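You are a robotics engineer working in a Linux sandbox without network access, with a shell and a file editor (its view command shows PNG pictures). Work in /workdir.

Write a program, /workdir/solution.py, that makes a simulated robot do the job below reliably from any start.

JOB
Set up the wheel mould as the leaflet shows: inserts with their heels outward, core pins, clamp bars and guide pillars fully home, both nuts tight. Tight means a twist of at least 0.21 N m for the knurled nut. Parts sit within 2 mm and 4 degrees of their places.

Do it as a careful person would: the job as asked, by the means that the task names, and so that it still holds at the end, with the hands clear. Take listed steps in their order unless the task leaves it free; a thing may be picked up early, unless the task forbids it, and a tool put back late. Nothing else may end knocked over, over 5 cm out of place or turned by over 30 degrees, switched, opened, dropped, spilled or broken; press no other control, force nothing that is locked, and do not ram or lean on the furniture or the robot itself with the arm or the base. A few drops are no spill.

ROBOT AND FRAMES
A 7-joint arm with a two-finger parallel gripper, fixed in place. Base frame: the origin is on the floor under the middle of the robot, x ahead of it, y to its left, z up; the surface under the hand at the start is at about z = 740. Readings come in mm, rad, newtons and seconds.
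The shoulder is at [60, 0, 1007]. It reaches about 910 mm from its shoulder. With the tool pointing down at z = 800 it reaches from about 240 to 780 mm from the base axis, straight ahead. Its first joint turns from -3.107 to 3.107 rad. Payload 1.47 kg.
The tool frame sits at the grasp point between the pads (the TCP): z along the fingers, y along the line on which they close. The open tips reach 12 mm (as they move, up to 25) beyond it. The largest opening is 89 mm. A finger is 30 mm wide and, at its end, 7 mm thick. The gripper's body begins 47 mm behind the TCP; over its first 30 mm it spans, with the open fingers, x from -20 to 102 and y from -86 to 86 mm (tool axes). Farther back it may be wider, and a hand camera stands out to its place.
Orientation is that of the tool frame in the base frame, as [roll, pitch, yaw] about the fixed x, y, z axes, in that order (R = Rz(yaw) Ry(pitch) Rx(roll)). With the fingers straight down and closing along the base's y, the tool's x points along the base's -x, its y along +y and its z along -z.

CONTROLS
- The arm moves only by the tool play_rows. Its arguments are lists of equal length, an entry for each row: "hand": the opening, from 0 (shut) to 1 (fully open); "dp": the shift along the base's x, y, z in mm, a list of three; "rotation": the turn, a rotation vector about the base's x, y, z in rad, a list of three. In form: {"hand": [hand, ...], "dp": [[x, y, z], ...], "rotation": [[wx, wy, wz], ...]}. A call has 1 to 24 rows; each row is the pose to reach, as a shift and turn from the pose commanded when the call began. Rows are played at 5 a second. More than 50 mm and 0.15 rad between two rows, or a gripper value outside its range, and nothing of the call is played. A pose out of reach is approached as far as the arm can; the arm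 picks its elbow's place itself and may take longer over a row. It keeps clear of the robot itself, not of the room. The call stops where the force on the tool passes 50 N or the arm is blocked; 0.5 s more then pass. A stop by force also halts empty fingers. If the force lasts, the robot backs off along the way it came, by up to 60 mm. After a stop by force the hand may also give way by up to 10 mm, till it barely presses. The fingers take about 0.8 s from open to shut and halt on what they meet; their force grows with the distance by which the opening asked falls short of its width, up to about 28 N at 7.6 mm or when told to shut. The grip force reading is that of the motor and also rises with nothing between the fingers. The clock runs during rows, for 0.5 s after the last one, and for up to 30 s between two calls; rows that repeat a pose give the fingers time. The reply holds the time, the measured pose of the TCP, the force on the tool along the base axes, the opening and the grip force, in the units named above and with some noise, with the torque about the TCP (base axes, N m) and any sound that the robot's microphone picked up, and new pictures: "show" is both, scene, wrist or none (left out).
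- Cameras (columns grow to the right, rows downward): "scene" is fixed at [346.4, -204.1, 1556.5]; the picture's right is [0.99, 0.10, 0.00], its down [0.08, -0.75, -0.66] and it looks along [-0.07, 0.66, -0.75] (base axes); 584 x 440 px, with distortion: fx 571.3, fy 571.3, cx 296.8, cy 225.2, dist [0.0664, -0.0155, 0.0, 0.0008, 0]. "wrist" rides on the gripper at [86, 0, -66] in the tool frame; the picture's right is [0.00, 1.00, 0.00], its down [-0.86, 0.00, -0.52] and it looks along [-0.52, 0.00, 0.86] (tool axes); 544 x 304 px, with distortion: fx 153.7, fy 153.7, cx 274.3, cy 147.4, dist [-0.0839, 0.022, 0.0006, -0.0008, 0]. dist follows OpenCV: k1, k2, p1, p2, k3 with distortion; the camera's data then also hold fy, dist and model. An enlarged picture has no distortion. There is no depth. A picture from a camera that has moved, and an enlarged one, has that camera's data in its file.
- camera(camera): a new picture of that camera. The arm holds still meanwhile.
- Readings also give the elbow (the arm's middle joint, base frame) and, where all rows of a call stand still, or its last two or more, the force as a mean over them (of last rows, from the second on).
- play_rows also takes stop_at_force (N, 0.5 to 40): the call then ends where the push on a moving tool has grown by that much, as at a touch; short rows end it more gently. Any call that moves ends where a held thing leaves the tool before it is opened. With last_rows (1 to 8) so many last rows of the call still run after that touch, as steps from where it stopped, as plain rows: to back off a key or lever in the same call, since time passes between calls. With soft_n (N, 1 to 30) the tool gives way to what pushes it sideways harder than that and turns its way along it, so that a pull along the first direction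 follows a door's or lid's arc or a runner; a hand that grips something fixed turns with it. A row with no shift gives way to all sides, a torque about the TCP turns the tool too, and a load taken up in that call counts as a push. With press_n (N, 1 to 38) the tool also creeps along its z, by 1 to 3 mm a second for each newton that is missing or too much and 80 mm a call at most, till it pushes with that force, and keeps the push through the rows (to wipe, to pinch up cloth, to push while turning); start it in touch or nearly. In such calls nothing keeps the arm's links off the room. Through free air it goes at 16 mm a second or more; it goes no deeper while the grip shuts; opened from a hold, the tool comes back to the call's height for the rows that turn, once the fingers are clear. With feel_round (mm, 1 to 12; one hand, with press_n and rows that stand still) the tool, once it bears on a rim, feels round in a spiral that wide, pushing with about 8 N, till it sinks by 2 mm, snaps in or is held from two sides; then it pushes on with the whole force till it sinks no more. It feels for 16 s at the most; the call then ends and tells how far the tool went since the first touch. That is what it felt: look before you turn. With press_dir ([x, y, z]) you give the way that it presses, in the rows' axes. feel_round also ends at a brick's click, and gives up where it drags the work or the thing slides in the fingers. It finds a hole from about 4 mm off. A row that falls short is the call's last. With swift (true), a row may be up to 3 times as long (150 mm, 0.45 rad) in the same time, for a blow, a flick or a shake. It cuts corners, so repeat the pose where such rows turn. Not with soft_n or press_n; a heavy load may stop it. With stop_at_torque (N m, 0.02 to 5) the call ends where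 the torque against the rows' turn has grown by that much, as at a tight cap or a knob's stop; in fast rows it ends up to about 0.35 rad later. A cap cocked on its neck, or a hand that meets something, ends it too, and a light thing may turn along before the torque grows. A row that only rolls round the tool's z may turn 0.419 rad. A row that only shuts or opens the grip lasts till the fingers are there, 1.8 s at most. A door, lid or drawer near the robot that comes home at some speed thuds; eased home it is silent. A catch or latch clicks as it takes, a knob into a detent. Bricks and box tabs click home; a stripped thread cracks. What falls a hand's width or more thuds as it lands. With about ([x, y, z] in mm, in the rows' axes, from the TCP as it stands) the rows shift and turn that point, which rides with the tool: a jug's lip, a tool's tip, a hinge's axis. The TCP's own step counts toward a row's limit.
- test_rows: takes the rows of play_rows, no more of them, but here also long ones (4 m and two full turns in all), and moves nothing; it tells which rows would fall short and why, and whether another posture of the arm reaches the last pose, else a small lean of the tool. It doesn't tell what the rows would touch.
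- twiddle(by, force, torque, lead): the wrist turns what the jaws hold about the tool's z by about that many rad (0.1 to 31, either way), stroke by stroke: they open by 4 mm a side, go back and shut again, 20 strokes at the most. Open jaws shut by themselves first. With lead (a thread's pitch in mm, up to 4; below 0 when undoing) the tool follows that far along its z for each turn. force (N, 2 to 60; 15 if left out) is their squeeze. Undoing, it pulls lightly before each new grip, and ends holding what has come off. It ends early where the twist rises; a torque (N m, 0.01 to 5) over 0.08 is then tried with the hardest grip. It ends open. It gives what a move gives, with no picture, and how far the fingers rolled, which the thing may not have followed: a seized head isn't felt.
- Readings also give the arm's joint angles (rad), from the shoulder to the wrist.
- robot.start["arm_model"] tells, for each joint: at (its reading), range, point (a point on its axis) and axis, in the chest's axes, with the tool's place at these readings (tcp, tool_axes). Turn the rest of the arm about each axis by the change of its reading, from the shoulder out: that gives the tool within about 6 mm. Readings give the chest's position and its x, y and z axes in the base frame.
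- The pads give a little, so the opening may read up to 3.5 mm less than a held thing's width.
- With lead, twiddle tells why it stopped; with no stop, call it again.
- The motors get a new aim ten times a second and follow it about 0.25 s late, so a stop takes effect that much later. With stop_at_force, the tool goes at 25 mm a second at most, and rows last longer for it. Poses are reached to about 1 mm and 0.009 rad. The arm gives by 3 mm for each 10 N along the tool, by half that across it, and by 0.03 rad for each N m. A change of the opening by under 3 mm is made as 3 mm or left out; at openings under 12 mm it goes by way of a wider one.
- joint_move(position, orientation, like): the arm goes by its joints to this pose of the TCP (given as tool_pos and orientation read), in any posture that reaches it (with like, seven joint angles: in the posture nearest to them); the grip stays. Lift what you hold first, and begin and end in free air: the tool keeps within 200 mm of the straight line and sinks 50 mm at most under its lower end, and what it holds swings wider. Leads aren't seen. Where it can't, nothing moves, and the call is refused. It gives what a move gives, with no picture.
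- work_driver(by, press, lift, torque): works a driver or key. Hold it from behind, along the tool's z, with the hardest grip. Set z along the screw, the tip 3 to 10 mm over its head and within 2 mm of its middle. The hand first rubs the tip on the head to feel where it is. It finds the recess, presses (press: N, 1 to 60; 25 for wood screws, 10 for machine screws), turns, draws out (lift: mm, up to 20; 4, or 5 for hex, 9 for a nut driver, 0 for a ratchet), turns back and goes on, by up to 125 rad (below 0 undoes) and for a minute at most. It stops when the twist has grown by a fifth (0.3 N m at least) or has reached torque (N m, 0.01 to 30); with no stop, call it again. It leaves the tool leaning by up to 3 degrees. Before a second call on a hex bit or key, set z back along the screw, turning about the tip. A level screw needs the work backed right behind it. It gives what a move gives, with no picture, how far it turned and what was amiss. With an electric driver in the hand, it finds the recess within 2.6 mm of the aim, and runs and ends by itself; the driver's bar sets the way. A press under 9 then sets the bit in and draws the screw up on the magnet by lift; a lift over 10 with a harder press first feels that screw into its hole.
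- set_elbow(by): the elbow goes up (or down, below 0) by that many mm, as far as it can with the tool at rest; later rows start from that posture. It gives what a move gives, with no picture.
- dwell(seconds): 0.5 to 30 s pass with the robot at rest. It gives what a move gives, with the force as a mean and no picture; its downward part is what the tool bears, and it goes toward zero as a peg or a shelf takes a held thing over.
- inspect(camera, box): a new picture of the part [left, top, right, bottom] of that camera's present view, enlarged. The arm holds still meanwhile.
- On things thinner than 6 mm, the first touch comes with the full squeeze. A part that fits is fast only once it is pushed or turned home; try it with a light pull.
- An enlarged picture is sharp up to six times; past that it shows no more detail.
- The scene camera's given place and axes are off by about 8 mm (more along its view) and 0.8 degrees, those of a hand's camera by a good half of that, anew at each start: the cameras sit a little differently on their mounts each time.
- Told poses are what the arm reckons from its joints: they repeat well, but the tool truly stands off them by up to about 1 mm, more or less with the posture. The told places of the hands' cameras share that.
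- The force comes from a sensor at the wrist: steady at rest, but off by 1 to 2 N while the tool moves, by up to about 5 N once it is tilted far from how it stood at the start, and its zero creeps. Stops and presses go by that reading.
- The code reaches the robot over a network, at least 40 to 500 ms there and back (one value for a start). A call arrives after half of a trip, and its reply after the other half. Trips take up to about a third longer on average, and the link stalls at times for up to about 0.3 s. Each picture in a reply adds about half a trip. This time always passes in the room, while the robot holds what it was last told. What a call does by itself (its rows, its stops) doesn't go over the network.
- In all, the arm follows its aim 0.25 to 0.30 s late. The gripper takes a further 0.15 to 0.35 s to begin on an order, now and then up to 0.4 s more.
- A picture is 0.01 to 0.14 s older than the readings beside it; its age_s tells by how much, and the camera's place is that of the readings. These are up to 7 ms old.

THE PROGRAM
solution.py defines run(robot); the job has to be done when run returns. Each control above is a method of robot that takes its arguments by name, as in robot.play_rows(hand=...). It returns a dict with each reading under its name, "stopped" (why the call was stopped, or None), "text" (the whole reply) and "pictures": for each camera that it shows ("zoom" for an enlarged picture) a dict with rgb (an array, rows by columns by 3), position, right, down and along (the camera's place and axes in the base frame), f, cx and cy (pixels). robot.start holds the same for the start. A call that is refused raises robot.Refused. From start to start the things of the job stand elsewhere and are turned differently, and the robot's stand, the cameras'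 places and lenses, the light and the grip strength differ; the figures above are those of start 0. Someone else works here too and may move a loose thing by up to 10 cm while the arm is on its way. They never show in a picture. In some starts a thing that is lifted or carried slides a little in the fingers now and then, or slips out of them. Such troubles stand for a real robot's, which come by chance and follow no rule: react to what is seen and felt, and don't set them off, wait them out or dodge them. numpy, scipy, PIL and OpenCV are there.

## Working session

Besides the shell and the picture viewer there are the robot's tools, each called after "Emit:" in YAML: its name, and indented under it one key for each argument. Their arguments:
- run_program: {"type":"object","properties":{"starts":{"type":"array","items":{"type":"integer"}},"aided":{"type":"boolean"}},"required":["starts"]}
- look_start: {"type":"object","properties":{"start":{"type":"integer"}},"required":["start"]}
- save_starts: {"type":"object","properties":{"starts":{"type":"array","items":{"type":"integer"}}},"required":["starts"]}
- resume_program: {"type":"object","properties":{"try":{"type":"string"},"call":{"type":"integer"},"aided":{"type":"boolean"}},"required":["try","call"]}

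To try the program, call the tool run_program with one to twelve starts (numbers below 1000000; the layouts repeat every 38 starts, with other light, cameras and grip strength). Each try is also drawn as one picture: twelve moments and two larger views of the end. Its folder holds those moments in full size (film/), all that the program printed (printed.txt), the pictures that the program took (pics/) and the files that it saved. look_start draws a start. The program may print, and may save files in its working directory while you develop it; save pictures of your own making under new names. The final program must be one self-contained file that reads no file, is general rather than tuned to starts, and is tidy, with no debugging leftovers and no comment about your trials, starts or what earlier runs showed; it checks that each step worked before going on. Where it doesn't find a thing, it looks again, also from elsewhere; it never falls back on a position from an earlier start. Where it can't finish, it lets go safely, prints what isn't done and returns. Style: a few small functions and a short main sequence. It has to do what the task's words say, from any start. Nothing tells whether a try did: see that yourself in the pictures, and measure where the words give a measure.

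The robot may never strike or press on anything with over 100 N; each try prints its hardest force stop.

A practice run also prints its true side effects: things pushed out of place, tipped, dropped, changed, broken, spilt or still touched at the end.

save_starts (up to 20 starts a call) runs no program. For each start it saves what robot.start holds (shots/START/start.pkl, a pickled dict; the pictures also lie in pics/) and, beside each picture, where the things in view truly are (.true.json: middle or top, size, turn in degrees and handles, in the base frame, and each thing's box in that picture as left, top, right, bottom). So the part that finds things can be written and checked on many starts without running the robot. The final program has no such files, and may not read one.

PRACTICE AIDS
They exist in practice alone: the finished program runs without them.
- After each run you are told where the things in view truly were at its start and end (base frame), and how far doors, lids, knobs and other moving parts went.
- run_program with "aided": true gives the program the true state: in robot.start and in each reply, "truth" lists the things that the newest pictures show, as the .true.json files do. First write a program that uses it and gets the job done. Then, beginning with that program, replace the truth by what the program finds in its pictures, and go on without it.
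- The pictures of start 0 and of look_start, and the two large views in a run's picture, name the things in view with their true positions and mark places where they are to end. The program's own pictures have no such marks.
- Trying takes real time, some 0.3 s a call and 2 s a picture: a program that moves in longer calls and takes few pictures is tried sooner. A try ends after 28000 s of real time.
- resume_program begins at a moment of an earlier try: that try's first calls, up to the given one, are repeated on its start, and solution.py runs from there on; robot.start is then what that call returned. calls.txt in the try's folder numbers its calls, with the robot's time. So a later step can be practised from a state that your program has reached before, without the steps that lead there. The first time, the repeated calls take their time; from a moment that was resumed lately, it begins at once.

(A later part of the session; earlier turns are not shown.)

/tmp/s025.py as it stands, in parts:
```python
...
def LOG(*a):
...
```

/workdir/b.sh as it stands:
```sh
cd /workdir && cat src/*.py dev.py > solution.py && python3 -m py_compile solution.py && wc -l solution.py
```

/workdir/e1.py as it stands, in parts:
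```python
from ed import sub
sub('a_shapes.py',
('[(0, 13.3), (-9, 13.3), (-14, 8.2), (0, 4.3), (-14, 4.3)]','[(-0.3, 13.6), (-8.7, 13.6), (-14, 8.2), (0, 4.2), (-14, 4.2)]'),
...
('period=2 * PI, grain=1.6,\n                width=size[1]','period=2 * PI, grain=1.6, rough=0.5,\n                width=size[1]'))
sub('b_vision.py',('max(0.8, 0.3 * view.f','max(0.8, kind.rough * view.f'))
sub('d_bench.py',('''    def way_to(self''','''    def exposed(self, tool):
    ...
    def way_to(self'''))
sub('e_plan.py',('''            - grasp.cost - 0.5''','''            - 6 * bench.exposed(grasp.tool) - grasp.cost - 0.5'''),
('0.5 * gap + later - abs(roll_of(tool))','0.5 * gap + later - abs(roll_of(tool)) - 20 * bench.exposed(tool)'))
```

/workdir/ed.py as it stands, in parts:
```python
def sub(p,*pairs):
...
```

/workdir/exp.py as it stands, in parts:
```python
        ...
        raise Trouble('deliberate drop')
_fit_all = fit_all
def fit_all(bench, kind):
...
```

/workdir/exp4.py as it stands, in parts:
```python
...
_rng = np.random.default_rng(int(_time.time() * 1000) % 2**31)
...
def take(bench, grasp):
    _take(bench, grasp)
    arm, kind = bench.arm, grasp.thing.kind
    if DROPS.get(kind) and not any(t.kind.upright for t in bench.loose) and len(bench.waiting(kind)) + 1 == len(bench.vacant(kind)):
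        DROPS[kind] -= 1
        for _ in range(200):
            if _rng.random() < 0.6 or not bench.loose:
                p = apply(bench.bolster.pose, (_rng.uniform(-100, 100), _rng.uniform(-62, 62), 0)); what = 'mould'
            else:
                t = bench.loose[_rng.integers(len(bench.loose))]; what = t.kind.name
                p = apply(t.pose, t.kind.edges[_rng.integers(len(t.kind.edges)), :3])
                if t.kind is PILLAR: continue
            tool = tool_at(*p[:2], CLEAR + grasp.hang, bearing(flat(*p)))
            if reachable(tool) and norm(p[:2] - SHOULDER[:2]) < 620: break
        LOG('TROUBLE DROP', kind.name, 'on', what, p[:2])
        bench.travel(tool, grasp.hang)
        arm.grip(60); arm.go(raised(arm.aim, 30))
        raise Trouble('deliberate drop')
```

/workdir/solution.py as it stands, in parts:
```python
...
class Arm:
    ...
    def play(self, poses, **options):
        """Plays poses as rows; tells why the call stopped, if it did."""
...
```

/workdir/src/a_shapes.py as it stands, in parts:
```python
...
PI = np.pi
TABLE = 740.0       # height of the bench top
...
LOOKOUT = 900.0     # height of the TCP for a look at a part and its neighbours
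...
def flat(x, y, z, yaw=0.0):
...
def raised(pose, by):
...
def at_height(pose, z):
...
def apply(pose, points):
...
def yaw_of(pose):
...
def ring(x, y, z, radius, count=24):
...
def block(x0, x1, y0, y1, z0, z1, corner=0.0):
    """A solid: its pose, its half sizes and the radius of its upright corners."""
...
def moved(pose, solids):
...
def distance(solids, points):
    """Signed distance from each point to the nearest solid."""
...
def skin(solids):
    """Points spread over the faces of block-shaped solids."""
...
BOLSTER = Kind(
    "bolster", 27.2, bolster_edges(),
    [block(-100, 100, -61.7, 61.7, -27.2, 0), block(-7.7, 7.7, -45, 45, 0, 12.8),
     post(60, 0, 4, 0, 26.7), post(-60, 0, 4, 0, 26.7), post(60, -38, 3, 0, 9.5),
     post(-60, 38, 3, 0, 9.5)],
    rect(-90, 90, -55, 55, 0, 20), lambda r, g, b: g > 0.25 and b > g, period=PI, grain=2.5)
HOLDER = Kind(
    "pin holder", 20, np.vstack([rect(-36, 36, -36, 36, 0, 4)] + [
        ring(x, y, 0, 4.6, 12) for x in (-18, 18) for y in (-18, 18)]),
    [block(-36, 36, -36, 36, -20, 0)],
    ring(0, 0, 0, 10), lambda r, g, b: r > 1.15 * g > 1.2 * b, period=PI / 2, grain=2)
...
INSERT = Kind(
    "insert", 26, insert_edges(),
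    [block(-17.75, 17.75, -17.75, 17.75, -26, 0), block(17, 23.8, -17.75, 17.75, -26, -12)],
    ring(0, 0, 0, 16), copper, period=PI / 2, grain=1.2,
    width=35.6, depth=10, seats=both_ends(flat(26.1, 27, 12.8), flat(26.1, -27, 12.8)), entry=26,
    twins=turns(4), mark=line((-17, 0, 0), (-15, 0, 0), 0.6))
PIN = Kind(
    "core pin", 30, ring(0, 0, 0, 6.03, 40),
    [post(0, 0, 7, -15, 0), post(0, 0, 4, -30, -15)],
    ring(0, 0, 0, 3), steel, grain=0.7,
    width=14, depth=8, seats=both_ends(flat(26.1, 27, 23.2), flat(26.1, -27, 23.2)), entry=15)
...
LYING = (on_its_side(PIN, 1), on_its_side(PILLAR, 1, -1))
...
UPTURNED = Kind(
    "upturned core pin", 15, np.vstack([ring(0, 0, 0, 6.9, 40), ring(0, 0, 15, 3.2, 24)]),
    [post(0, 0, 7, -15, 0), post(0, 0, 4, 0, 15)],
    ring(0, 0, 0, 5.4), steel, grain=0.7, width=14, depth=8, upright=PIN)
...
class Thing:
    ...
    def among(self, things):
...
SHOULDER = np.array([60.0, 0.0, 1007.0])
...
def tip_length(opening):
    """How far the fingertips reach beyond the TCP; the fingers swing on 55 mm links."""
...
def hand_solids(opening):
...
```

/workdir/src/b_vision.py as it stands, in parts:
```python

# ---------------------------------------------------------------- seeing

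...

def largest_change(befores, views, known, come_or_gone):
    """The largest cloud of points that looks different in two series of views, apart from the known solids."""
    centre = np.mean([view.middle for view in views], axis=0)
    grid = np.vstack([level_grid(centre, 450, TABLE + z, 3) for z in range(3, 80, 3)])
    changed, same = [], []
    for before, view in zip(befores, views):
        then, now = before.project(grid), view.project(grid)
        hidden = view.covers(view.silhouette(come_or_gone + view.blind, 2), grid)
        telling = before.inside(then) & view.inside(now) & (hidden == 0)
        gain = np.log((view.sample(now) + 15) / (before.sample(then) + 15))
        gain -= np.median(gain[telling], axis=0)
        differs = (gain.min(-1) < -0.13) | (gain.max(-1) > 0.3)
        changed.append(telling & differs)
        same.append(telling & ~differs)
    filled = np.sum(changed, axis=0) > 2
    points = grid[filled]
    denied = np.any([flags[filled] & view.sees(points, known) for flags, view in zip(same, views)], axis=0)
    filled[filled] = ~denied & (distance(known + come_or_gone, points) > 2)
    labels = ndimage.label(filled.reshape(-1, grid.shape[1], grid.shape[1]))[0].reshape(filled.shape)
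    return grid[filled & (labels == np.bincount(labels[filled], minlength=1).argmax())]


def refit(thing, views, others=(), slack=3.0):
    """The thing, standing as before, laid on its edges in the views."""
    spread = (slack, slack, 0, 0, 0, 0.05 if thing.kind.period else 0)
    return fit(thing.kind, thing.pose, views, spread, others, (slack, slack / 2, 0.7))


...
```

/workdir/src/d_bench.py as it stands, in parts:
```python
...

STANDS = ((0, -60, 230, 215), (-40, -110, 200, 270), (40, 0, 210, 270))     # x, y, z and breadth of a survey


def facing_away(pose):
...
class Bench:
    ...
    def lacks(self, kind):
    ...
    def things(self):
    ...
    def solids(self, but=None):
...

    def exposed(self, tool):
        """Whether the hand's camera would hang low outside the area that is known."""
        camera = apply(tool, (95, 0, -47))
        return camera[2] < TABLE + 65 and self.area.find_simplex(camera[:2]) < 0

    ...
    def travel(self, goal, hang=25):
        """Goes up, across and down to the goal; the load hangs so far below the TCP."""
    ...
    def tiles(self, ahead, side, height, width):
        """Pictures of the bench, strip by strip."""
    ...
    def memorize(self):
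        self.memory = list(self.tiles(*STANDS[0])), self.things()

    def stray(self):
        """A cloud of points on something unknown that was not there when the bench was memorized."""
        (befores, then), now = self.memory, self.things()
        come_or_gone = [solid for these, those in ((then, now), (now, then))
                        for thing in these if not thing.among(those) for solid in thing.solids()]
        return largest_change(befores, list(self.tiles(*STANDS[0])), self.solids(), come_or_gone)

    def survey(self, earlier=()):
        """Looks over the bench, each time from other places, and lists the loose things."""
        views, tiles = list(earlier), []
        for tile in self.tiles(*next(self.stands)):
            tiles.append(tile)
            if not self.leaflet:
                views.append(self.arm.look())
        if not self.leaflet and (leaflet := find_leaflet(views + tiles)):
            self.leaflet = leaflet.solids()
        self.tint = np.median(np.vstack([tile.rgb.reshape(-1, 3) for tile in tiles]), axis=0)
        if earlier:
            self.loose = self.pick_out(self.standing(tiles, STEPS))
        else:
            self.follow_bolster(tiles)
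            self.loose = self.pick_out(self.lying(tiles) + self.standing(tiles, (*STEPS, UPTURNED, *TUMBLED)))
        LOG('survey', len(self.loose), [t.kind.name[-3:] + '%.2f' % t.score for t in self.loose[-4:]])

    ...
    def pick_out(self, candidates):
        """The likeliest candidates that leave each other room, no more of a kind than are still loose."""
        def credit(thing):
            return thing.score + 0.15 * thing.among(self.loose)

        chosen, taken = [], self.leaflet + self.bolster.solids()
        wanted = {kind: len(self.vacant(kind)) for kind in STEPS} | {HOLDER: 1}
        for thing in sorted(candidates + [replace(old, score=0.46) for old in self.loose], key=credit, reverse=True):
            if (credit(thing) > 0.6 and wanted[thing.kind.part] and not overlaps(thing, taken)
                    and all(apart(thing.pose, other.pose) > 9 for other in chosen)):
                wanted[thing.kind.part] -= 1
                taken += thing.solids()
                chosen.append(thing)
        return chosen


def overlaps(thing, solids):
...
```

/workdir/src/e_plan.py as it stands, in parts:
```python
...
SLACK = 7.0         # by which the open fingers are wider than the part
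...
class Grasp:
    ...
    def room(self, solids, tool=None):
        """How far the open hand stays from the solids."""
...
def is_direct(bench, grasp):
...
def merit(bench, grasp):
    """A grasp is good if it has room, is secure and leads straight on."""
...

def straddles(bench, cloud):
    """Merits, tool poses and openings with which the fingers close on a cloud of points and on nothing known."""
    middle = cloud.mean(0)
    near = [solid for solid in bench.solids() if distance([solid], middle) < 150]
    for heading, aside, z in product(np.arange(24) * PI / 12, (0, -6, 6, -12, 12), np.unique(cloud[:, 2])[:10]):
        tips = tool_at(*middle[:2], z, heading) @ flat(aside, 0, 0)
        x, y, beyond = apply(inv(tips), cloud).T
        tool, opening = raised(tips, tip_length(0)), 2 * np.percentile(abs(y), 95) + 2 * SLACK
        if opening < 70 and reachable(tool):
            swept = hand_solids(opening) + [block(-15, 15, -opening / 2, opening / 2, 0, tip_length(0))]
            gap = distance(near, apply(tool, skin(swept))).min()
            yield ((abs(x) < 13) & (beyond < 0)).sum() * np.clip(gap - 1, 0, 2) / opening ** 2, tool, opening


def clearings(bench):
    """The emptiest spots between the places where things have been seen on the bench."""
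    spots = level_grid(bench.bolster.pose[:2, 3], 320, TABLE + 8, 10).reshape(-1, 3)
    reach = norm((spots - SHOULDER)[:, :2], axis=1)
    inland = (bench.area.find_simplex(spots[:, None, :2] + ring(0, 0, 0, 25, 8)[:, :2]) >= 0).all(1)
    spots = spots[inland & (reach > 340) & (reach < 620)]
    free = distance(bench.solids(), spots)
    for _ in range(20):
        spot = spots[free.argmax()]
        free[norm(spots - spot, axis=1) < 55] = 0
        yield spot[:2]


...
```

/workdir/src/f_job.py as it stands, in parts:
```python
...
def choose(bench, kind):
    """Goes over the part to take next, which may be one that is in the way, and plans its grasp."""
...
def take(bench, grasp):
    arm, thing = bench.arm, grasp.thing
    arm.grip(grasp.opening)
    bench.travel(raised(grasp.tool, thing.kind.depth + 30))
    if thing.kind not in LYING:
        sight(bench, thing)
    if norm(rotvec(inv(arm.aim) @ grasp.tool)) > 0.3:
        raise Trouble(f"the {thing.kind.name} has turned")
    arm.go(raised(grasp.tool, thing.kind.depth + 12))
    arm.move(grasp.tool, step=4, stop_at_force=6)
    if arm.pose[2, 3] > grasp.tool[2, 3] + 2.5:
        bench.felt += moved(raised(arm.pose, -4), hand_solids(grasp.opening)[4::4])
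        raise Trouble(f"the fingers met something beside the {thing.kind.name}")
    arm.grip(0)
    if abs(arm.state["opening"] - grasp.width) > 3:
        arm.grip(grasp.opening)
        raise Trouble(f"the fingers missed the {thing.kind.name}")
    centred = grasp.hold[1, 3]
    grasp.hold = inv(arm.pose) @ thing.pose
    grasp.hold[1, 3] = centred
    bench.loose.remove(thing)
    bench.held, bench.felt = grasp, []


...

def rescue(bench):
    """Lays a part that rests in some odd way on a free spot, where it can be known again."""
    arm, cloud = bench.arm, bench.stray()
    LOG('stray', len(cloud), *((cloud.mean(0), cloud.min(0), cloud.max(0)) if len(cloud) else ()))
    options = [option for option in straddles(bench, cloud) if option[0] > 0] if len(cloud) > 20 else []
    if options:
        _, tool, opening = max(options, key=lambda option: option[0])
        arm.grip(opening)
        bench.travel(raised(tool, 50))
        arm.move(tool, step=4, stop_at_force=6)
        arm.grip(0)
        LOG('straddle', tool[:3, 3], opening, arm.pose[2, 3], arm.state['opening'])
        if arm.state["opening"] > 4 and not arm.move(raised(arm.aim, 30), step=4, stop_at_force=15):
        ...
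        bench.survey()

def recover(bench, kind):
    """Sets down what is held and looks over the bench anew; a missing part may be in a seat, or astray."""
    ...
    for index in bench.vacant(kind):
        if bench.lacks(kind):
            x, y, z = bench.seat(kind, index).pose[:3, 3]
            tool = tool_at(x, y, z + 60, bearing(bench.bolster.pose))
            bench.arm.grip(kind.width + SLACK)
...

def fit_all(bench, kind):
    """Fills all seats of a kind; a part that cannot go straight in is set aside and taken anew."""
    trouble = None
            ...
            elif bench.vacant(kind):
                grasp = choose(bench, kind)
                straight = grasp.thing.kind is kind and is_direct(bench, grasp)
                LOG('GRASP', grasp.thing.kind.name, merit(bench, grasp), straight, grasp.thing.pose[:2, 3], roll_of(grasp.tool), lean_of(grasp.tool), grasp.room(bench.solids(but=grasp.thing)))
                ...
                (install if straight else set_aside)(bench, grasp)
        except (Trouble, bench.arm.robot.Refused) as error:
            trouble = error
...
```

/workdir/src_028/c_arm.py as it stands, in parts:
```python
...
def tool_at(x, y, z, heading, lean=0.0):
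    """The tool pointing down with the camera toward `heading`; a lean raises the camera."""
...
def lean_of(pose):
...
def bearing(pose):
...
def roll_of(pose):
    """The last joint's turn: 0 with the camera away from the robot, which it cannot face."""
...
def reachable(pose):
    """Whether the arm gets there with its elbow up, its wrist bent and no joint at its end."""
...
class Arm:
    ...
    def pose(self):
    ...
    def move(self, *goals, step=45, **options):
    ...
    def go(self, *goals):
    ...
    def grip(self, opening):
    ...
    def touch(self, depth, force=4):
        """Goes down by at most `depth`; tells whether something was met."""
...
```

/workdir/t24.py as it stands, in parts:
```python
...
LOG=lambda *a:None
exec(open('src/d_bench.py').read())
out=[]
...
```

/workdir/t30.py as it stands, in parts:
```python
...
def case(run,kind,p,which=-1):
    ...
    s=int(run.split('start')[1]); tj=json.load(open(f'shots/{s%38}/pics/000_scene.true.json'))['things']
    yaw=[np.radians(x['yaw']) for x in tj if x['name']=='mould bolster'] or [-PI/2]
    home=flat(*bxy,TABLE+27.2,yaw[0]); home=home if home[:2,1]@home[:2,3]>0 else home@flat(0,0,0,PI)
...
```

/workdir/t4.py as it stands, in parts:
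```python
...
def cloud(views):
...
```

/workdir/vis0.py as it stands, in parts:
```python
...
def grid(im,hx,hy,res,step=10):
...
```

View /workdir/v/a.png

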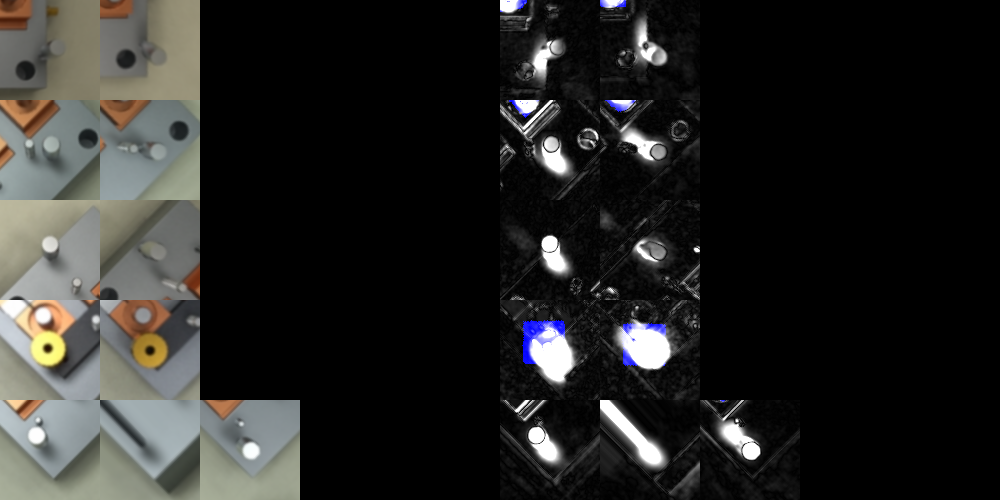

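```bash
cd /workdir && sed -i "s/or \[-PI\/2\]/or [-PI\/2 if s==155 else -PI\/4]/" t30.py && export OMP_NUM_THREADS=1 && python3 t30.py && python3 - <<'E'
from ed import sub
sub('b_vision.py',
('''        differs = (gain.min(-1) < -0.13) | (gain.max(-1) > 0.3)
        changed.append(telling & differs)
        same.append(telling & ~differs)
    filled = np.sum(changed, axis=0) > 2
''','''        changed.append(telling & ((gain.min(-1) < -0.13) | (gain.max(-1) > 0.3)))
        same.append(telling & (abs(gain).max(-1) < 0.07))
    filled = np.sum(changed, axis=0) > 1
'''))
E
cat > t32.py <<'E'
from t31 import *
import t31
src=open('src/b_vision.py').read(); src=src[src.index('def largest_change'):src.index('def refit')]
src=src.replace('return grid[filled & (labels == np.bincount(labels[filled], minlength=1).argmax())]','return sorted((grid[labels==l] for l in range(1,labels.max()+1) ),key=len,reverse=True)').replace('450','330')
for a,b in eval(sys.argv[1]): src=src.replace(a,b)
exec(src)
for c in C:
    R=largest_change(c['bef'],c['now'],c['known'],c['cg'])
    print(c['run'][-3:],c['p'],*[(len(r),(r.mean(0)-c['p']).round().tolist()) for r in R[:3]],np.ptp(R[0],axis=0))
E
python3 t32.py "[]" > o1.txt & python3 t32.py "[('< 0.07','< 0.09'),('-0.13','-0.1'),('> 0.3','> 0.2')]" > o2.txt; wait; cat o1.txt o2.txt
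```

```text
155 [528.  -2. 783.] (131, [-4.0, -4.0, -3.0]) (91, [8.0, -1.0, -34.0]) (11, [-97.0, 67.0, 22.0]) [21. 24. 36.]
156 [342. 479. 783.] (97, [1.0, -4.0, -6.0]) (13, [-20.0, 13.0, 17.0]) (11, [-75.0, 16.0, 29.0]) [18. 15. 27.]
157 [290. 452. 783.] (68, [1.0, -5.0, -6.0]) (9, [-4.0, 6.0, -8.0]) (9, [69.0, -42.0, 4.0]) [18. 15. 24.]
159 [535. 211. 787.] (687, [-2.0, -1.0, 6.0]) (11, [-50.0, -59.0, -40.0]) (10, [-28.0, 95.0, -12.0]) [33. 36. 48.]
161 [308. 361. 768.] (4752, [-370.0, 278.0, 8.0]) (228, [-6.0, 5.0, 14.0]) (16, [29.0, 193.0, -18.0]) [66. 72. 75.]
161 [134. 307. 759.] (2320, [17.0, 60.0, 3.0]) (2208, [-3.0, -4.0, 4.0]) (441, [24.0, 5.0, 38.0]) [60. 54. 75.]
161 [200. 402. 750.] (1928, [-1.0, 1.0, 5.0]) (7, [20.0, 46.0, 56.0]) (2, [104.0, 37.0, 30.0]) [60. 78. 45.]
156 [231. 566. 783.] (3472, [-8.0, 9.0, 8.0]) (162, [-85.0, -82.0, -23.0]) (158, [25.0, 190.0, -29.0]) [57. 63. 63.]
155 [528.  -2. 783.] (208, [-5.0, -2.0, 0.0]) (107, [8.0, 0.0, -34.0]) (49, [-167.0, -55.0, -33.0]) [27. 24. 39.]
156 [342. 479. 783.] (147, [0.0, -0.0, -5.0]) (44, [97.0, -8.0, -30.0]) (42, [-21.0, 13.0, 13.0]) [24. 18. 30.]
157 [290. 452. 783.] (106, [-1.0, -3.0, -4.0]) (41, [-16.0, -281.0, -33.0]) (20, [121.0, -224.0, -35.0]) [21. 18. 33.]
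159 [535. 211. 787.] (814, [-2.0, -1.0, 7.0]) (42, [-33.0, 92.0, -12.0]) (39, [-48.0, -58.0, -37.0]) [36. 36. 48.]
161 [308. 361. 768.] (6099, [-369.0, 280.0, 7.0]) (278, [-6.0, 6.0, 15.0]) (89, [108.0, 4.0, -16.0]) [69. 87. 75.]
161 [134. 307. 759.] (2611, [2.0, -4.0, 10.0]) (2069, [16.0, 60.0, 1.0]) (233, [156.0, -87.0, -10.0]) [69. 63. 75.]
161 [200. 402. 750.] (1652, [-1.0, 1.0, 3.0]) (41, [-99.0, 140.0, 3.0]) (30, [-97.0, 119.0, -2.0]) [57. 78. 42.]
156 [231. 566. 783.] (3649, [-8.0, 10.0, 8.0]) (498, [-81.0, -87.0, -27.0]) (415, [-222.0, 25.0, -22.0]) [57. 72. 75.]
```

```bash
cd /workdir && python3 st.py 026 027 028 | grep -A1 GRASP | grep -v '^--' | paste - - | cut -c1-140; export OMP_NUM_THREADS=1; python3 t32.py "[('points) > 2','points) > 5'),('range(3, 80','range(6, 80')]" & python3 cr2.py 029_start161:-62,639,776:225 029_start161:-62,639,776:515; wait
```

```text
('GRASP', 'clamp bar') 43 	   med [17.58 36.86] min [6. 4.] max [17.98 82.57]
('GRASP', 'core pin') 96 	   med [17.95 20.33] min [8.23 8.49] max [18.   57.23]
('GRASP', 'fallen core pin') 5 	   med [13.17 13.04] min [1.53 4.84] max [17.61 25.72]
('GRASP', 'fallen guide pillar') 1 	   med [17.24 43.92] min [17.24 43.92] max [17.24 43.92]
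('GRASP', 'guide pillar') 45 	   med [17.96 59.91] min [17.94 11.94] max [  18. 1000.]
('GRASP', 'insert') 153 	   med [17.48 23.78] min [6.1  1.69] max [  18. 1000.]
('GRASP', 'knurled nut') 43 	   med [17.96 26.85] min [ 6.47 10.78] max [ 18.   112.81]
('GRASP', 'tumbled insert') 22 	   med [11.78 19.76] min [2.94 4.36] max [17.56 86.91]
155 [528.  -2. 783.] (109, [-5.0, -3.0, -1.0]) (18, [10.0, 2.0, -34.0]) (11, [-97.0, 67.0, 22.0]) [21. 21. 33.]
156 [342. 479. 783.] (73, [-0.0, -4.0, -4.0]) (13, [-20.0, 13.0, 17.0]) (11, [-75.0, 16.0, 29.0]) [18. 15. 24.]
157 [290. 452. 783.] (50, [-1.0, -5.0, -4.0]) (7, [-4.0, 6.0, -6.0]) (5, [-264.0, 123.0, 30.0]) [15. 15. 21.]
159 [535. 211. 787.] (556, [-1.0, -1.0, 9.0]) (4, [-48.0, -59.0, -36.0]) (3, [-360.0, 82.0, -32.0]) [33. 30. 45.]
161 [308. 361. 768.] (4512, [-370.0, 278.0, 9.0]) (188, [-6.0, 5.0, 17.0]) (10, [-19.0, 22.0, 42.0]) [66. 72. 72.]
161 [134. 307. 759.] (2100, [17.0, 60.0, 5.0]) (1966, [-2.0, -3.0, 6.0]) (441, [24.0, 5.0, 38.0]) [60. 54. 72.]
161 [200. 402. 750.] (1525, [-3.0, -1.0, 6.0]) (7, [20.0, 46.0, 56.0]) (2, [8.0, 34.0, 24.0]) [54. 72. 42.]
156 [231. 566. 783.] (3123, [-8.0, 9.0, 10.0]) (137, [-84.0, -81.0, -21.0]) (125, [24.0, 189.0, -27.0]) [57. 63. 51.]
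```

View /workdir/v/a.png

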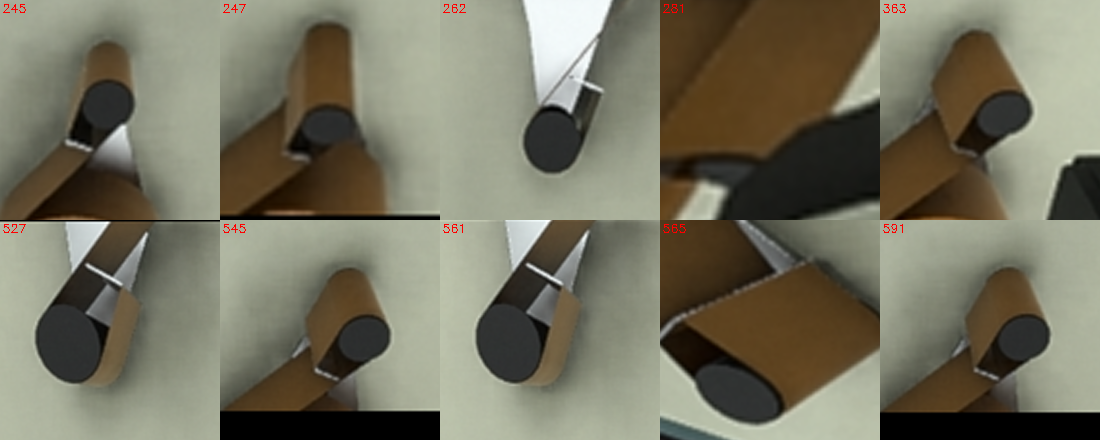

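```bash
cd /workdir && python3 - <<'E'
from ed import sub
sub('b_vision.py',
('''def largest_change(befores, views, known, come_or_gone):
    """The largest cloud of points that looks different in two series of views, apart from the known solids."""''',
'''def changes(befores, views, known, come_or_gone):
    """Clouds of points that look different in two series of views, apart from the known solids."""'''),
('range(3, 80, 3)','range(6, 80, 3)'),
('points) > 2)','points) > 5)'),
('''    return grid[filled & (labels == np.bincount(labels[filled], minlength=1).argmax())]
''','''    return [grid[labels == label] for label in np.flatnonzero(np.bincount(labels[filled]) > 20)]
'''))
sub('d_bench.py',
('''     # x, y, z and breadth of a survey
''','''     # x, y, z and breadth of a survey
OVERVIEW = (0, -60, 230, 340)
'''),
('self.memory = list(self.tiles(*STANDS[0]))','self.memory = list(self.tiles(*OVERVIEW))'),
(('''    def stray(self''','''    def survey(self'''),
'''    def stray(self):
        """A cloud of points on something unknown that has turned up among the things since they were memorized."""
        (befores, then), now = self.memory, self.things()
        come_or_gone = [solid for these, those in ((then, now), (now, then))
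                        for thing in these if not thing.among(those) for solid in thing.solids()]
        clouds = changes(befores, list(self.tiles(*OVERVIEW)), self.solids(), come_or_gone)
        LOG('stray', [(len(c), c.mean(0).round().tolist()) for c in sorted(clouds, key=len)[::-1][:3]])
        return max((cloud for cloud in clouds if self.inland(cloud.mean(0), 50).any()), key=len, default=None)

'''),
('''    def exposed(self''','''    def inland(self, spots, radius):
        """Which points of a circle round each spot lie in the area where things have been seen."""
        return self.area.find_simplex(spots[..., None, :2] + ring(0, 0, 0, radius, 8)[:, :2]) >= 0

    def exposed(self'''),
('''and self.area.find_simplex(camera[:2]) < 0''','''and not self.inland(camera, 0).any()'''),
('''and not overlaps(thing, taken)
                    and all(''','''and not overlaps(thing, taken)
                    and norm(thing.pose[:2, 3] - SHOULDER[:2]) < 850
                    and all('''))
sub('e_plan.py',
('''    inland = (bench.area.find_simplex(spots[:, None, :2] + ring(0, 0, 0, 25, 8)[:, :2]) >= 0).all(1)
    spots = spots[inland & (reach''','''    spots = spots[bench.inland(spots, 25).all(1) & (reach'''),
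(('def straddles','def clearings'),
'''def straddles(bench, cloud):
    """Merits, tool poses and openings with which the fingers close on a cloud of points and on nothing known."""
    middle, lowest = cloud.mean(0), max(TABLE + 3, cloud[:, 2].min() - 3)
    near = [solid for solid in bench.solids() if distance([solid], middle) < 150]
    for heading, aside, height in product(np.arange(24) * PI / 12, (0, -6, 6, -12, 12), range(0, 28, 3)):
        tips = tool_at(*middle[:2], lowest + height, heading) @ flat(aside, 0, 0)
        x, y, beyond = apply(inv(tips), cloud).T
        tool, opening = raised(tips, tip_length(0)), 2 * np.percentile(abs(y), 95) + 2 * SLACK
        caught = ((abs(x) < 13) & (beyond < -2)).sum()
        if caught and opening < 75 and reachable(tool):
            swept = hand_solids(opening) + [block(-15, 15, -opening / 2, opening / 2, 0, tip_length(0))]
            if (gap := distance(near, apply(tool, skin(swept))).min()) > 1:
                yield caught * min(gap, 3) / opening ** 2, tool, opening


'''))
sub('f_job.py',
(('def rescue','def recover'),
'''def dislodge(bench, cloud):
    """Takes a part, marked by a cloud of points, just as it rests, and lays it on a free spot."""
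    arm, options = bench.arm, list(straddles(bench, cloud))
    if not options:
        LOG('straddle none')
        bench.felt = []
        return
    _, tool, opening = max(options, key=lambda option: option[0])
    arm.grip(opening)
    bench.travel(raised(tool, 50))
    arm.move(tool, step=4, stop_at_force=6)
    arm.grip(0)
    LOG('straddle', tool[:3, 3], opening, arm.pose[2, 3], arm.state['opening'])
    if arm.state["opening"] > 4 and not arm.move(raised(arm.aim, 30), step=4, stop_at_force=15):
        bench.felt, spot = [], flat(*next(clearings(bench)), 0)
        bench.travel(tool_at(*spot[:2, 3], TABLE + 100, bearing(spot)), 80)
        arm.touch(80)
    else:
        bench.felt += fingertips(tool, opening)
    arm.grip(opening)
    arm.go(at_height(arm.aim, LOOKOUT))
    bench.survey()


'''),
('''    if bench.lacks(kind):
        rescue(bench)
''','''    if bench.lacks(kind) and (cloud := bench.stray()) is not None:
        dislodge(bench, cloud)
'''),
('''moved(raised(arm.pose, -4), hand_solids(grasp.opening)[4::4])''','''fingertips(raised(arm.pose, -4), grasp.opening)'''),
('''def fit_all(bench, kind):
    """Fills all seats of a kind; a part that cannot go straight in is set aside and taken anew."""''',
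'''def handle(bench, kind):
    """Fits the next part; one that cannot go straight in is set aside, to be taken anew."""
    grasp = choose(bench, kind)
    straight = grasp.thing.kind is kind and is_direct(bench, grasp)
    LOG('GRASP', grasp.thing.kind.name, merit(bench, grasp), straight, grasp.thing.pose[:2, 3], roll_of(grasp.tool), lean_of(grasp.tool), grasp.room(bench.solids(but=grasp.thing)))
    if grasp.room(bench.solids(but=grasp.thing)) < 0:
        bench.loose.remove(grasp.thing)
        dislodge(bench, skin(grasp.thing.solids()))
    else:
        take(bench, grasp)
        (install if straight else set_aside)(bench, grasp)


def fit_all(bench, kind):
    """Fills all seats of a kind."""'''),
(('''                grasp = choose(bench, kind)
                straight''','''        except (Trouble, bench.arm.robot.Refused) as error'''),'''                handle(bench, kind)
'''))
sub('a_shapes.py',('''# ---------------------------------------------------------------- seeing''','''XX''')) if False else None
s=open('src/a_shapes.py').read()
s=s.rstrip('\n')+'''


def fingertips(tool, opening):
    return moved(tool, hand_solids(opening)[4::4])
'''
open('src/a_shapes.py','w').write(s)
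E
tail -22 src/a_shapes.py; head -5 src/b_vision.py; sh b.sh; cat > t33.py <<'E'
from util import *
def B(things): return type('B',(),{'solids':lambda s:[x for t in things for x in t.solids()]})()
home=flat(324,422,767.2,-PI/4)
for name,th,others in [
 ('152',Thing(LYING[0],flat(266,363,747,-PI/4+np.radians(-25))),[Thing(BOLSTER,home)]+[Thing(k,home@s) for k in (INSERT,PIN) for s in k.seats]),
 ('162',Thing(UPTURNED,flat(669,8,755)),[Thing(HOLDER,flat(669,-37,760))])]:
    t0=time.time(); O=sorted(straddles(B(others),skin(th.solids())),key=lambda o:-o[0]); print(name,len(O),time.time()-t0)
    for o in O[:3]: print(round(o[0],3),o[1][:3,3]-(0,0,tip_length(0)),np.degrees(yaw_of(o[1])).round(),o[2].round())
E
OMP_NUM_THREADS=1 python3 t33.py
```

```text
FULL_OPENING = 88.8


def tip_length(opening):
    """How far the fingertips reach beyond the TCP; the fingers swing on 55 mm links."""
    return np.sqrt(55 ** 2 - (opening / 2 - 8.9) ** 2) - 30.6


def hand_solids(opening):
    tip, gap = tip_length(opening), opening / 2
    solids = [block(-40, 40, -60, 60, -150, -77), block(70, 104, -20, 20, -85, -47),
              block(-80, -40, -25, 25, -150, -90), block(-22, 31, -50, 50, -77, -47)]
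    for s in (1, -1):
        solids += [block(-15, 15, s * gap, s * (gap + 7), tip - 8, tip),
                   block(-15, 15, s * gap, s * (gap + 12.5), tip - 43, tip - 8),
                   block(-23, 23, s * gap, s * (gap + 24), tip - 55, tip - 43),
                   block(-23, 23, s * min(gap, 20), s * max(gap + 44, 58), -77, tip - 55)]
    return solids


def fingertips(tool, opening):
    return moved(tool, hand_solids(opening)[4::4])


# ---------------------------------------------------------------- seeing

CLOSE = (5, 3, 1.5, 0.7, 0.4)   # reaches of a fit in a close picture
1530 solution.py
152 30 1.2265822887420654
0.076 [265.37 364.72 743.  ] -135.0 45.0
0.064 [261.13 360.48 743.  ] -135.0 45.0
0.061 [265.37 364.72 746.  ] -135.0 45.0
162 224 1.2426269054412842
0.138 [669.  20. 743.] -90.0 28.0
0.138 [669.  20. 746.] -90.0 28.0
0.138 [669.  20. 743.] 90.0 28.0
```

```bash
cd /workdir && python3 - <<'E'
s=open('exp4.py').read()
s=s.replace('''        arm.grip(60); arm.go(raised(arm.aim, 30))
''','''        if _rng.random() < 0.5:
            a = _rng.uniform(0, 2 * PI); d = flat(np.cos(a) * 20, np.sin(a) * 20, 0)
            arm.go(inv(d) @ inv(d) @ tool); arm.opening = 60
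            arm.play([np.linalg.matrix_power(d, k) @ tool for k in (-1, 0, 1, 2, 2, 2)])
        arm.grip(60); arm.go(raised(arm.aim, 30))
''').replace("_fit_all","_fit_all")
s+='''
_recover = recover
_N = [0]
def recover(bench, kind):
    _N[0] += 1
    if _N[0] > 22: raise KeyError('enough')
    _recover(bench, kind)
'''
open('exp4.py','w').write(s)
E
sh b.sh && cat exp4.py >> solution.py
```

```text
1530 solution.py
```

Emit:
run_program:
  starts: [152,155,156,157,158,162]

```text
start 152: the program ran to its end; ended at 2556 s after 1188 calls; force stops 0; side effects: none; picture: runs/030_start152/film.png
truly, at the start (base frame, mm): cavity insert middle [216.0, 623.0, 753.0], turned -172.0 degrees; core pin middle [397.0, 193.0, 755.0], turned 119.0 degrees; cavity insert middle [179.0, 508.0, 753.0], turned 107.0 degrees; core pin middle [368.0, 271.0, 755.0], turned -170.0 degrees; cavity insert middle [135.0, 669.0, 753.0], turned -145.0 degrees; core pin middle [462.0, 200.0, 755.0], turned -81.0 degrees; cavity insert middle [59.0, 424.0, 753.0], turned 33.0 degrees; core pin middle [322.0, 164.0, 755.0], turned -140.0 degrees; clamp bar middle [125.0, 385.0, 746.0], turned 141.0 degrees; guide pillar middle [117.0, 471.0, 775.0], turned -82.0 degrees; clamp bar middle [231.0, 280.0, 746.0], turned 133.0 degrees; guide pillar middle [13.0, 466.0, 775.0], turned -10.0 degrees; knurled nut middle [283.0, 212.0, 747.0], turned 117.0 degrees; knurled nut middle [583.0, 283.0, 747.0], turned 136.0 degrees; core pin holder middle [491.0, 301.0, 750.0], turned -45.0 degrees; mould bolster middle [324.0, 422.0, 767.0], turned -45.0 degrees
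truly, at the end (base frame, mm): cavity insert middle [358.0, 416.0, 767.0], turned -45.0 degrees; core pin middle [318.0, 380.0, 775.0], turned -146.0 degrees; cavity insert middle [279.0, 419.0, 767.0], turned 135.0 degrees; core pin middle [281.0, 417.0, 775.0], turned -104.0 degrees; cavity insert middle [320.0, 378.0, 767.0], turned -45.0 degrees; core pin middle [355.0, 418.0, 775.0], turned -6.0 degrees; cavity insert middle [317.0, 457.0, 767.0], turned 135.0 degrees; core pin middle [319.0, 455.0, 775.0], turned 1.0 degrees; clamp bar middle [359.0, 376.0, 774.0], turned -45.0 degrees; guide pillar middle [410.0, 388.0, 779.0], turned -66.0 degrees; clamp bar middle [277.0, 457.0, 774.0], turned 135.0 degrees; guide pillar middle [227.0, 446.0, 779.0], turned 17.0 degrees; knurled nut middle [276.0, 460.0, 787.0], turned 171.0 degrees; knurled nut middle [361.0, 375.0, 787.0], turned -177.0 degrees; mould bolster middle [324.0, 422.0, 767.0], turned -45.0 degrees; core pin holder middle [491.0, 301.0, 750.0], turned -45.0 degrees
The wheel mould is set up.
real 2139 calls 1189

start 155: the program ran to its end; ended at 2037 s after 915 calls; force stops 0; side effects: none; picture: runs/030_start155/film.png
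truly, at the start (base frame, mm): cavity insert middle [315.0, 377.0, 753.0], turned 75.0 degrees; core pin middle [427.0, -176.0, 755.0], turned 177.0 degrees; cavity insert middle [436.0, 224.0, 753.0], turned 39.0 degrees; core pin middle [599.0, 178.0, 755.0], turned 43.0 degrees; cavity insert middle [556.0, 299.0, 753.0], turned -13.0 degrees; core pin middle [361.0, -45.0, 755.0], turned -179.0 degrees; cavity insert middle [297.0, 231.0, 753.0], turned 34.0 degrees; core pin middle [607.0, -73.0, 755.0], turned -116.0 degrees; clamp bar middle [333.0, -124.0, 746.0], turned 72.0 degrees; guide pillar middle [263.0, 172.0, 775.0], turned -88.0 degrees; clamp bar middle [318.0, 100.0, 746.0], turned -118.0 degrees; guide pillar middle [411.0, 298.0, 775.0], turned -89.0 degrees; knurled nut middle [373.0, 16.0, 747.0], turned 145.0 degrees; knurled nut middle [418.0, -101.0, 747.0], turned 79.0 degrees; red tape gun middle [358.0, 584.0, 769.0], turned -70.0 degrees; shipping label middle [525.0, 555.0, 815.0], turned -90.0 degrees
truly, at the end (base frame, mm): cavity insert middle [497.0, 99.0, 767.0], turned 90.0 degrees; core pin middle [497.0, 44.0, 775.0], turned -86.0 degrees; cavity insert middle [443.0, 41.0, 767.0], turned -90.0 degrees; core pin middle [487.0, 131.0, 775.0], turned -110.0 degrees; cavity insert middle [497.0, 41.0, 767.0], turned -90.0 degrees; core pin middle [497.0, 95.0, 775.0], turned 151.0 degrees; cavity insert middle [443.0, 99.0, 767.0], turned 90.0 degrees; core pin middle [443.0, 44.0, 775.0], turned -175.0 degrees; clamp bar middle [333.0, -124.0, 746.0], turned 72.0 degrees; guide pillar middle [263.0, 172.0, 775.0], turned -88.0 degrees; clamp bar middle [318.0, 100.0, 746.0], turned -118.0 degrees; guide pillar middle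 [411.0, 298.0, 775.0], turned -89.0 degrees; knurled nut middle [373.0, 16.0, 747.0], turned 145.0 degrees; knurled nut middle [418.0, -101.0, 747.0], turned 79.0 degrees; red tape gun middle [358.0, 584.0, 769.0], turned -70.0 degrees; shipping label middle [525.0, 555.0, 815.0], turned -90.0 degrees
Stopped, as no way was found to fit the core pin. Not fitted: 1 x core pin, 2 x clamp bar, 2 x knurled nut, 2 x guide pillar
real 1906 calls 916

start 156: the program ran to its end; ended at 2027 s after 941 calls; force stops 0; side effects: none; picture: runs/030_start156/film.png
truly, at the start (base frame, mm): cavity insert middle [227.0, 393.0, 753.0], turned -21.0 degrees; core pin middle [428.0, 308.0, 755.0], turned -156.0 degrees; cavity insert middle [-11.0, 575.0, 753.0], turned -8.0 degrees; core pin middle [435.0, 483.0, 755.0], turned -131.0 degrees; cavity insert middle [249.0, 782.0, 753.0], turned 33.0 degrees; core pin middle [470.0, 314.0, 755.0], turned -105.0 degrees; cavity insert middle [130.0, 464.0, 753.0], turned -27.0 degrees; core pin middle [402.0, 375.0, 755.0], turned 158.0 degrees; clamp bar middle [91.0, 701.0, 746.0], turned -160.0 degrees; guide pillar middle [102.0, 581.0, 775.0], turned -59.0 degrees; clamp bar middle [334.0, 322.0, 746.0], turned -42.0 degrees; guide pillar middle [124.0, 543.0, 775.0], turned -36.0 degrees; knurled nut middle [362.0, 222.0, 747.0], turned -117.0 degrees; knurled nut middle [567.0, 386.0, 747.0], turned -47.0 degrees; mould bolster middle [288.0, 529.0, 767.0], turned -45.0 degrees; core pin holder middle [456.0, 407.0, 750.0], turned -45.0 degrees
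truly, at the end (base frame, mm): cavity insert middle [243.0, 525.0, 767.0], turned 135.0 degrees; core pin middle [282.0, 486.0, 775.0], turned 151.0 degrees; cavity insert middle [284.0, 484.0, 767.0], turned -45.0 degrees; core pin middle [283.0, 561.0, 775.0], turned -80.0 degrees; cavity insert middle [281.0, 563.0, 767.0], turned 135.0 degrees; core pin middle [245.0, 523.0, 775.0], turned -121.0 degrees; cavity insert middle [322.0, 522.0, 767.0], turned -45.0 degrees; core pin middle [320.0, 524.0, 775.0], turned -127.0 degrees; clamp bar middle [242.0, 564.0, 774.0], turned 135.0 degrees; guide pillar middle [374.0, 494.0, 779.0], turned -8.0 degrees; clamp bar middle [323.0, 483.0, 774.0], turned -45.0 degrees; guide pillar middle [192.0, 552.0, 779.0], turned 9.0 degrees; knurled nut middle [325.0, 481.0, 787.0], turned 177.0 degrees; knurled nut middle [240.0, 566.0, 787.0], turned 34.0 degrees; mould bolster middle [288.0, 529.0, 767.0], turned -45.0 degrees; core pin holder middle [456.0, 407.0, 750.0], turned -45.0 degrees
The wheel mould is set up.
real 1479 calls 942

start 157: the program ran to its end; ended at 2437 s after 1219 calls; force stops 0; side effects: none; picture: runs/030_start157/film.png
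truly, at the start (base frame, mm): cavity insert middle [268.0, 293.0, 753.0], turned 27.0 degrees; core pin middle [583.0, 205.0, 755.0], turned 35.0 degrees; cavity insert middle [235.0, 521.0, 753.0], turned 25.0 degrees; core pin middle [405.0, 239.0, 755.0], turned -146.0 degrees; cavity insert middle [202.0, 377.0, 753.0], turned -113.0 degrees; core pin middle [666.0, 303.0, 755.0], turned -138.0 degrees; cavity insert middle [110.0, 546.0, 753.0], turned 101.0 degrees; core pin middle [265.0, 180.0, 755.0], turned -65.0 degrees; clamp bar middle [219.0, 252.0, 746.0], turned -140.0 degrees; guide pillar middle [122.0, 322.0, 775.0], turned -58.0 degrees; clamp bar middle [493.0, 155.0, 746.0], turned -101.0 degrees; guide pillar middle [221.0, 431.0, 775.0], turned -41.0 degrees; knurled nut middle [374.0, 164.0, 747.0], turned 23.0 degrees; knurled nut middle [696.0, 340.0, 747.0], turned -127.0 degrees; mould bolster middle [359.0, 387.0, 767.0], turned -45.0 degrees; mould leaflet middle [490.0, 594.0, 873.0], turned -50.0 degrees
truly, at the end (base frame, mm): cavity insert middle [352.0, 422.0, 767.0], turned 135.0 degrees; core pin middle [354.0, 420.0, 775.0], turned 20.0 degrees; cavity insert middle [393.0, 381.0, 767.0], turned -45.0 degrees; core pin middle [390.0, 383.0, 775.0], turned -71.0 degrees; cavity insert middle [355.0, 343.0, 767.0], turned -45.0 degrees; core pin middle [316.0, 381.0, 775.0], turned -76.0 degrees; cavity insert middle [314.0, 383.0, 767.0], turned 135.0 degrees; core pin middle [353.0, 345.0, 775.0], turned 48.0 degrees; clamp bar middle [313.0, 423.0, 774.0], turned 134.0 degrees; guide pillar middle [445.0, 353.0, 779.0], turned -108.0 degrees; clamp bar middle [394.0, 341.0, 774.0], turned -45.0 degrees; guide pillar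 middle [262.0, 411.0, 779.0], turned 3.0 degrees; knurled nut middle [396.0, 339.0, 787.0], turned -87.0 degrees; knurled nut middle [311.0, 424.0, 787.0], turned -166.0 degrees; mould bolster middle [359.0, 387.0, 767.0], turned -45.0 degrees; core pin holder middle [527.0, 265.0, 750.0], turned -45.0 degrees
The wheel mould is set up.
real 1975 calls 1220

start 158: the program ran to its end; ended at 3023 s after 1202 calls; force stops 0; side effects: none; picture: runs/030_start158/film.png
truly, at the start (base frame, mm): cavity insert middle [218.0, 557.0, 753.0], turned 127.0 degrees; core pin middle [553.0, 340.0, 755.0], turned -122.0 degrees; cavity insert middle [30.0, 464.0, 753.0], turned 121.0 degrees; core pin middle [430.0, 118.0, 755.0], turned -174.0 degrees; cavity insert middle [318.0, 549.0, 753.0], turned -53.0 degrees; core pin middle [589.0, 170.0, 755.0], turned 143.0 degrees; cavity insert middle [94.0, 387.0, 753.0], turned 170.0 degrees; core pin middle [586.0, 386.0, 755.0], turned -151.0 degrees; clamp bar middle [405.0, 247.0, 746.0], turned 131.0 degrees; guide pillar middle [203.0, 356.0, 775.0], turned -17.0 degrees; clamp bar middle [309.0, 185.0, 746.0], turned -1.0 degrees; guide pillar middle [204.0, 453.0, 775.0], turned -54.0 degrees; knurled nut middle [225.0, 260.0, 747.0], turned -102.0 degrees; knurled nut middle [492.0, 174.0, 747.0], turned 79.0 degrees; mould bolster middle [359.0, 387.0, 767.0], turned -45.0 degrees; mould leaflet middle [495.0, 650.0, 873.0], turned -52.0 degrees
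truly, at the end (base frame, mm): cavity insert middle [352.0, 421.0, 767.0], turned 135.0 degrees; core pin middle [391.0, 382.0, 775.0], turned -55.0 degrees; cavity insert middle [314.0, 383.0, 767.0], turned 135.0 degrees; core pin middle [353.0, 345.0, 775.0], turned 153.0 degrees; cavity insert middle [355.0, 342.0, 767.0], turned -45.0 degrees; core pin middle [354.0, 419.0, 775.0], turned 60.0 degrees; cavity insert middle [393.0, 380.0, 767.0], turned -45.0 degrees; core pin middle [316.0, 382.0, 775.0], turned -75.0 degrees; clamp bar middle [313.0, 423.0, 774.0], turned 135.0 degrees; guide pillar middle [262.0, 411.0, 779.0], turned 28.0 degrees; clamp bar middle [394.0, 341.0, 774.0], turned -45.0 degrees; guide pillar middle [445.0, 353.0, 779.0], turned 65.0 degrees; knurled nut middle [396.0, 339.0, 787.0], turned 151.0 degrees; knurled nut middle [311.0, 424.0, 787.0], turned 40.0 degrees; mould bolster middle [359.0, 387.0, 767.0], turned -45.0 degrees; core pin holder middle [527.0, 265.0, 750.0], turned -45.0 degrees
The wheel mould is set up.
real 2191 calls 1203

start 162: the program ran to its end; ended at 2323 s after 1170 calls; force stops 0; side effects: none; picture: runs/030_start162/film.png
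truly, at the start (base frame, mm): cavity insert middle [420.0, 238.0, 753.0], turned 104.0 degrees; core pin middle [726.0, 184.0, 755.0], turned 153.0 degrees; cavity insert middle [439.0, 111.0, 753.0], turned -54.0 degrees; core pin middle [677.0, 44.0, 755.0], turned 120.0 degrees; cavity insert middle [744.0, 74.0, 753.0], turned -85.0 degrees; core pin middle [728.0, -8.0, 755.0], turned 61.0 degrees; cavity insert middle [537.0, 476.0, 753.0], turned 61.0 degrees; core pin middle [554.0, -29.0, 755.0], turned 67.0 degrees; clamp bar middle [520.0, 221.0, 746.0], turned 7.0 degrees; guide pillar middle [598.0, 395.0, 775.0], turned -122.0 degrees; clamp bar middle [461.0, 33.0, 746.0], turned 65.0 degrees; guide pillar middle [426.0, 385.0, 775.0], turned -85.0 degrees; knurled nut middle [751.0, 232.0, 747.0], turned 17.0 degrees; knurled nut middle [530.0, -102.0, 747.0], turned -127.0 degrees
truly, at the end (base frame, mm): cavity insert middle [593.0, 199.0, 767.0], turned 90.0 degrees; core pin middle [593.0, 144.0, 775.0], turned -115.0 degrees; cavity insert middle [647.0, 199.0, 767.0], turned 90.0 degrees; core pin middle [647.0, 195.0, 775.0], turned 0.0 degrees; cavity insert middle [593.0, 141.0, 767.0], turned -90.0 degrees; core pin middle [593.0, 196.0, 775.0], turned 31.0 degrees; cavity insert middle [647.0, 141.0, 767.0], turned -90.0 degrees; core pin middle [647.0, 144.0, 775.0], turned 30.0 degrees; clamp bar middle [620.0, 112.0, 774.0], turned -90.0 degrees; guide pillar middle [576.0, 255.0, 779.0], turned 178.0 degrees; clamp bar middle [620.0, 227.0, 774.0], turned 91.0 degrees; guide pillar middle [664.0, 85.0, 779.0], turned -7.0 degrees; knurled nut middle [620.0, 110.0, 787.0], turned -68.0 degrees; knurled nut middle [620.0, 230.0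, 787.0], turned -172.0 degrees; mould bolster middle [628.0, 170.0, 767.0], turned -90.0 degrees; core pin holder middle [660.0, -35.0, 750.0], turned -90.0 degrees
The wheel mould is set up.
real 1802 calls 1171
```

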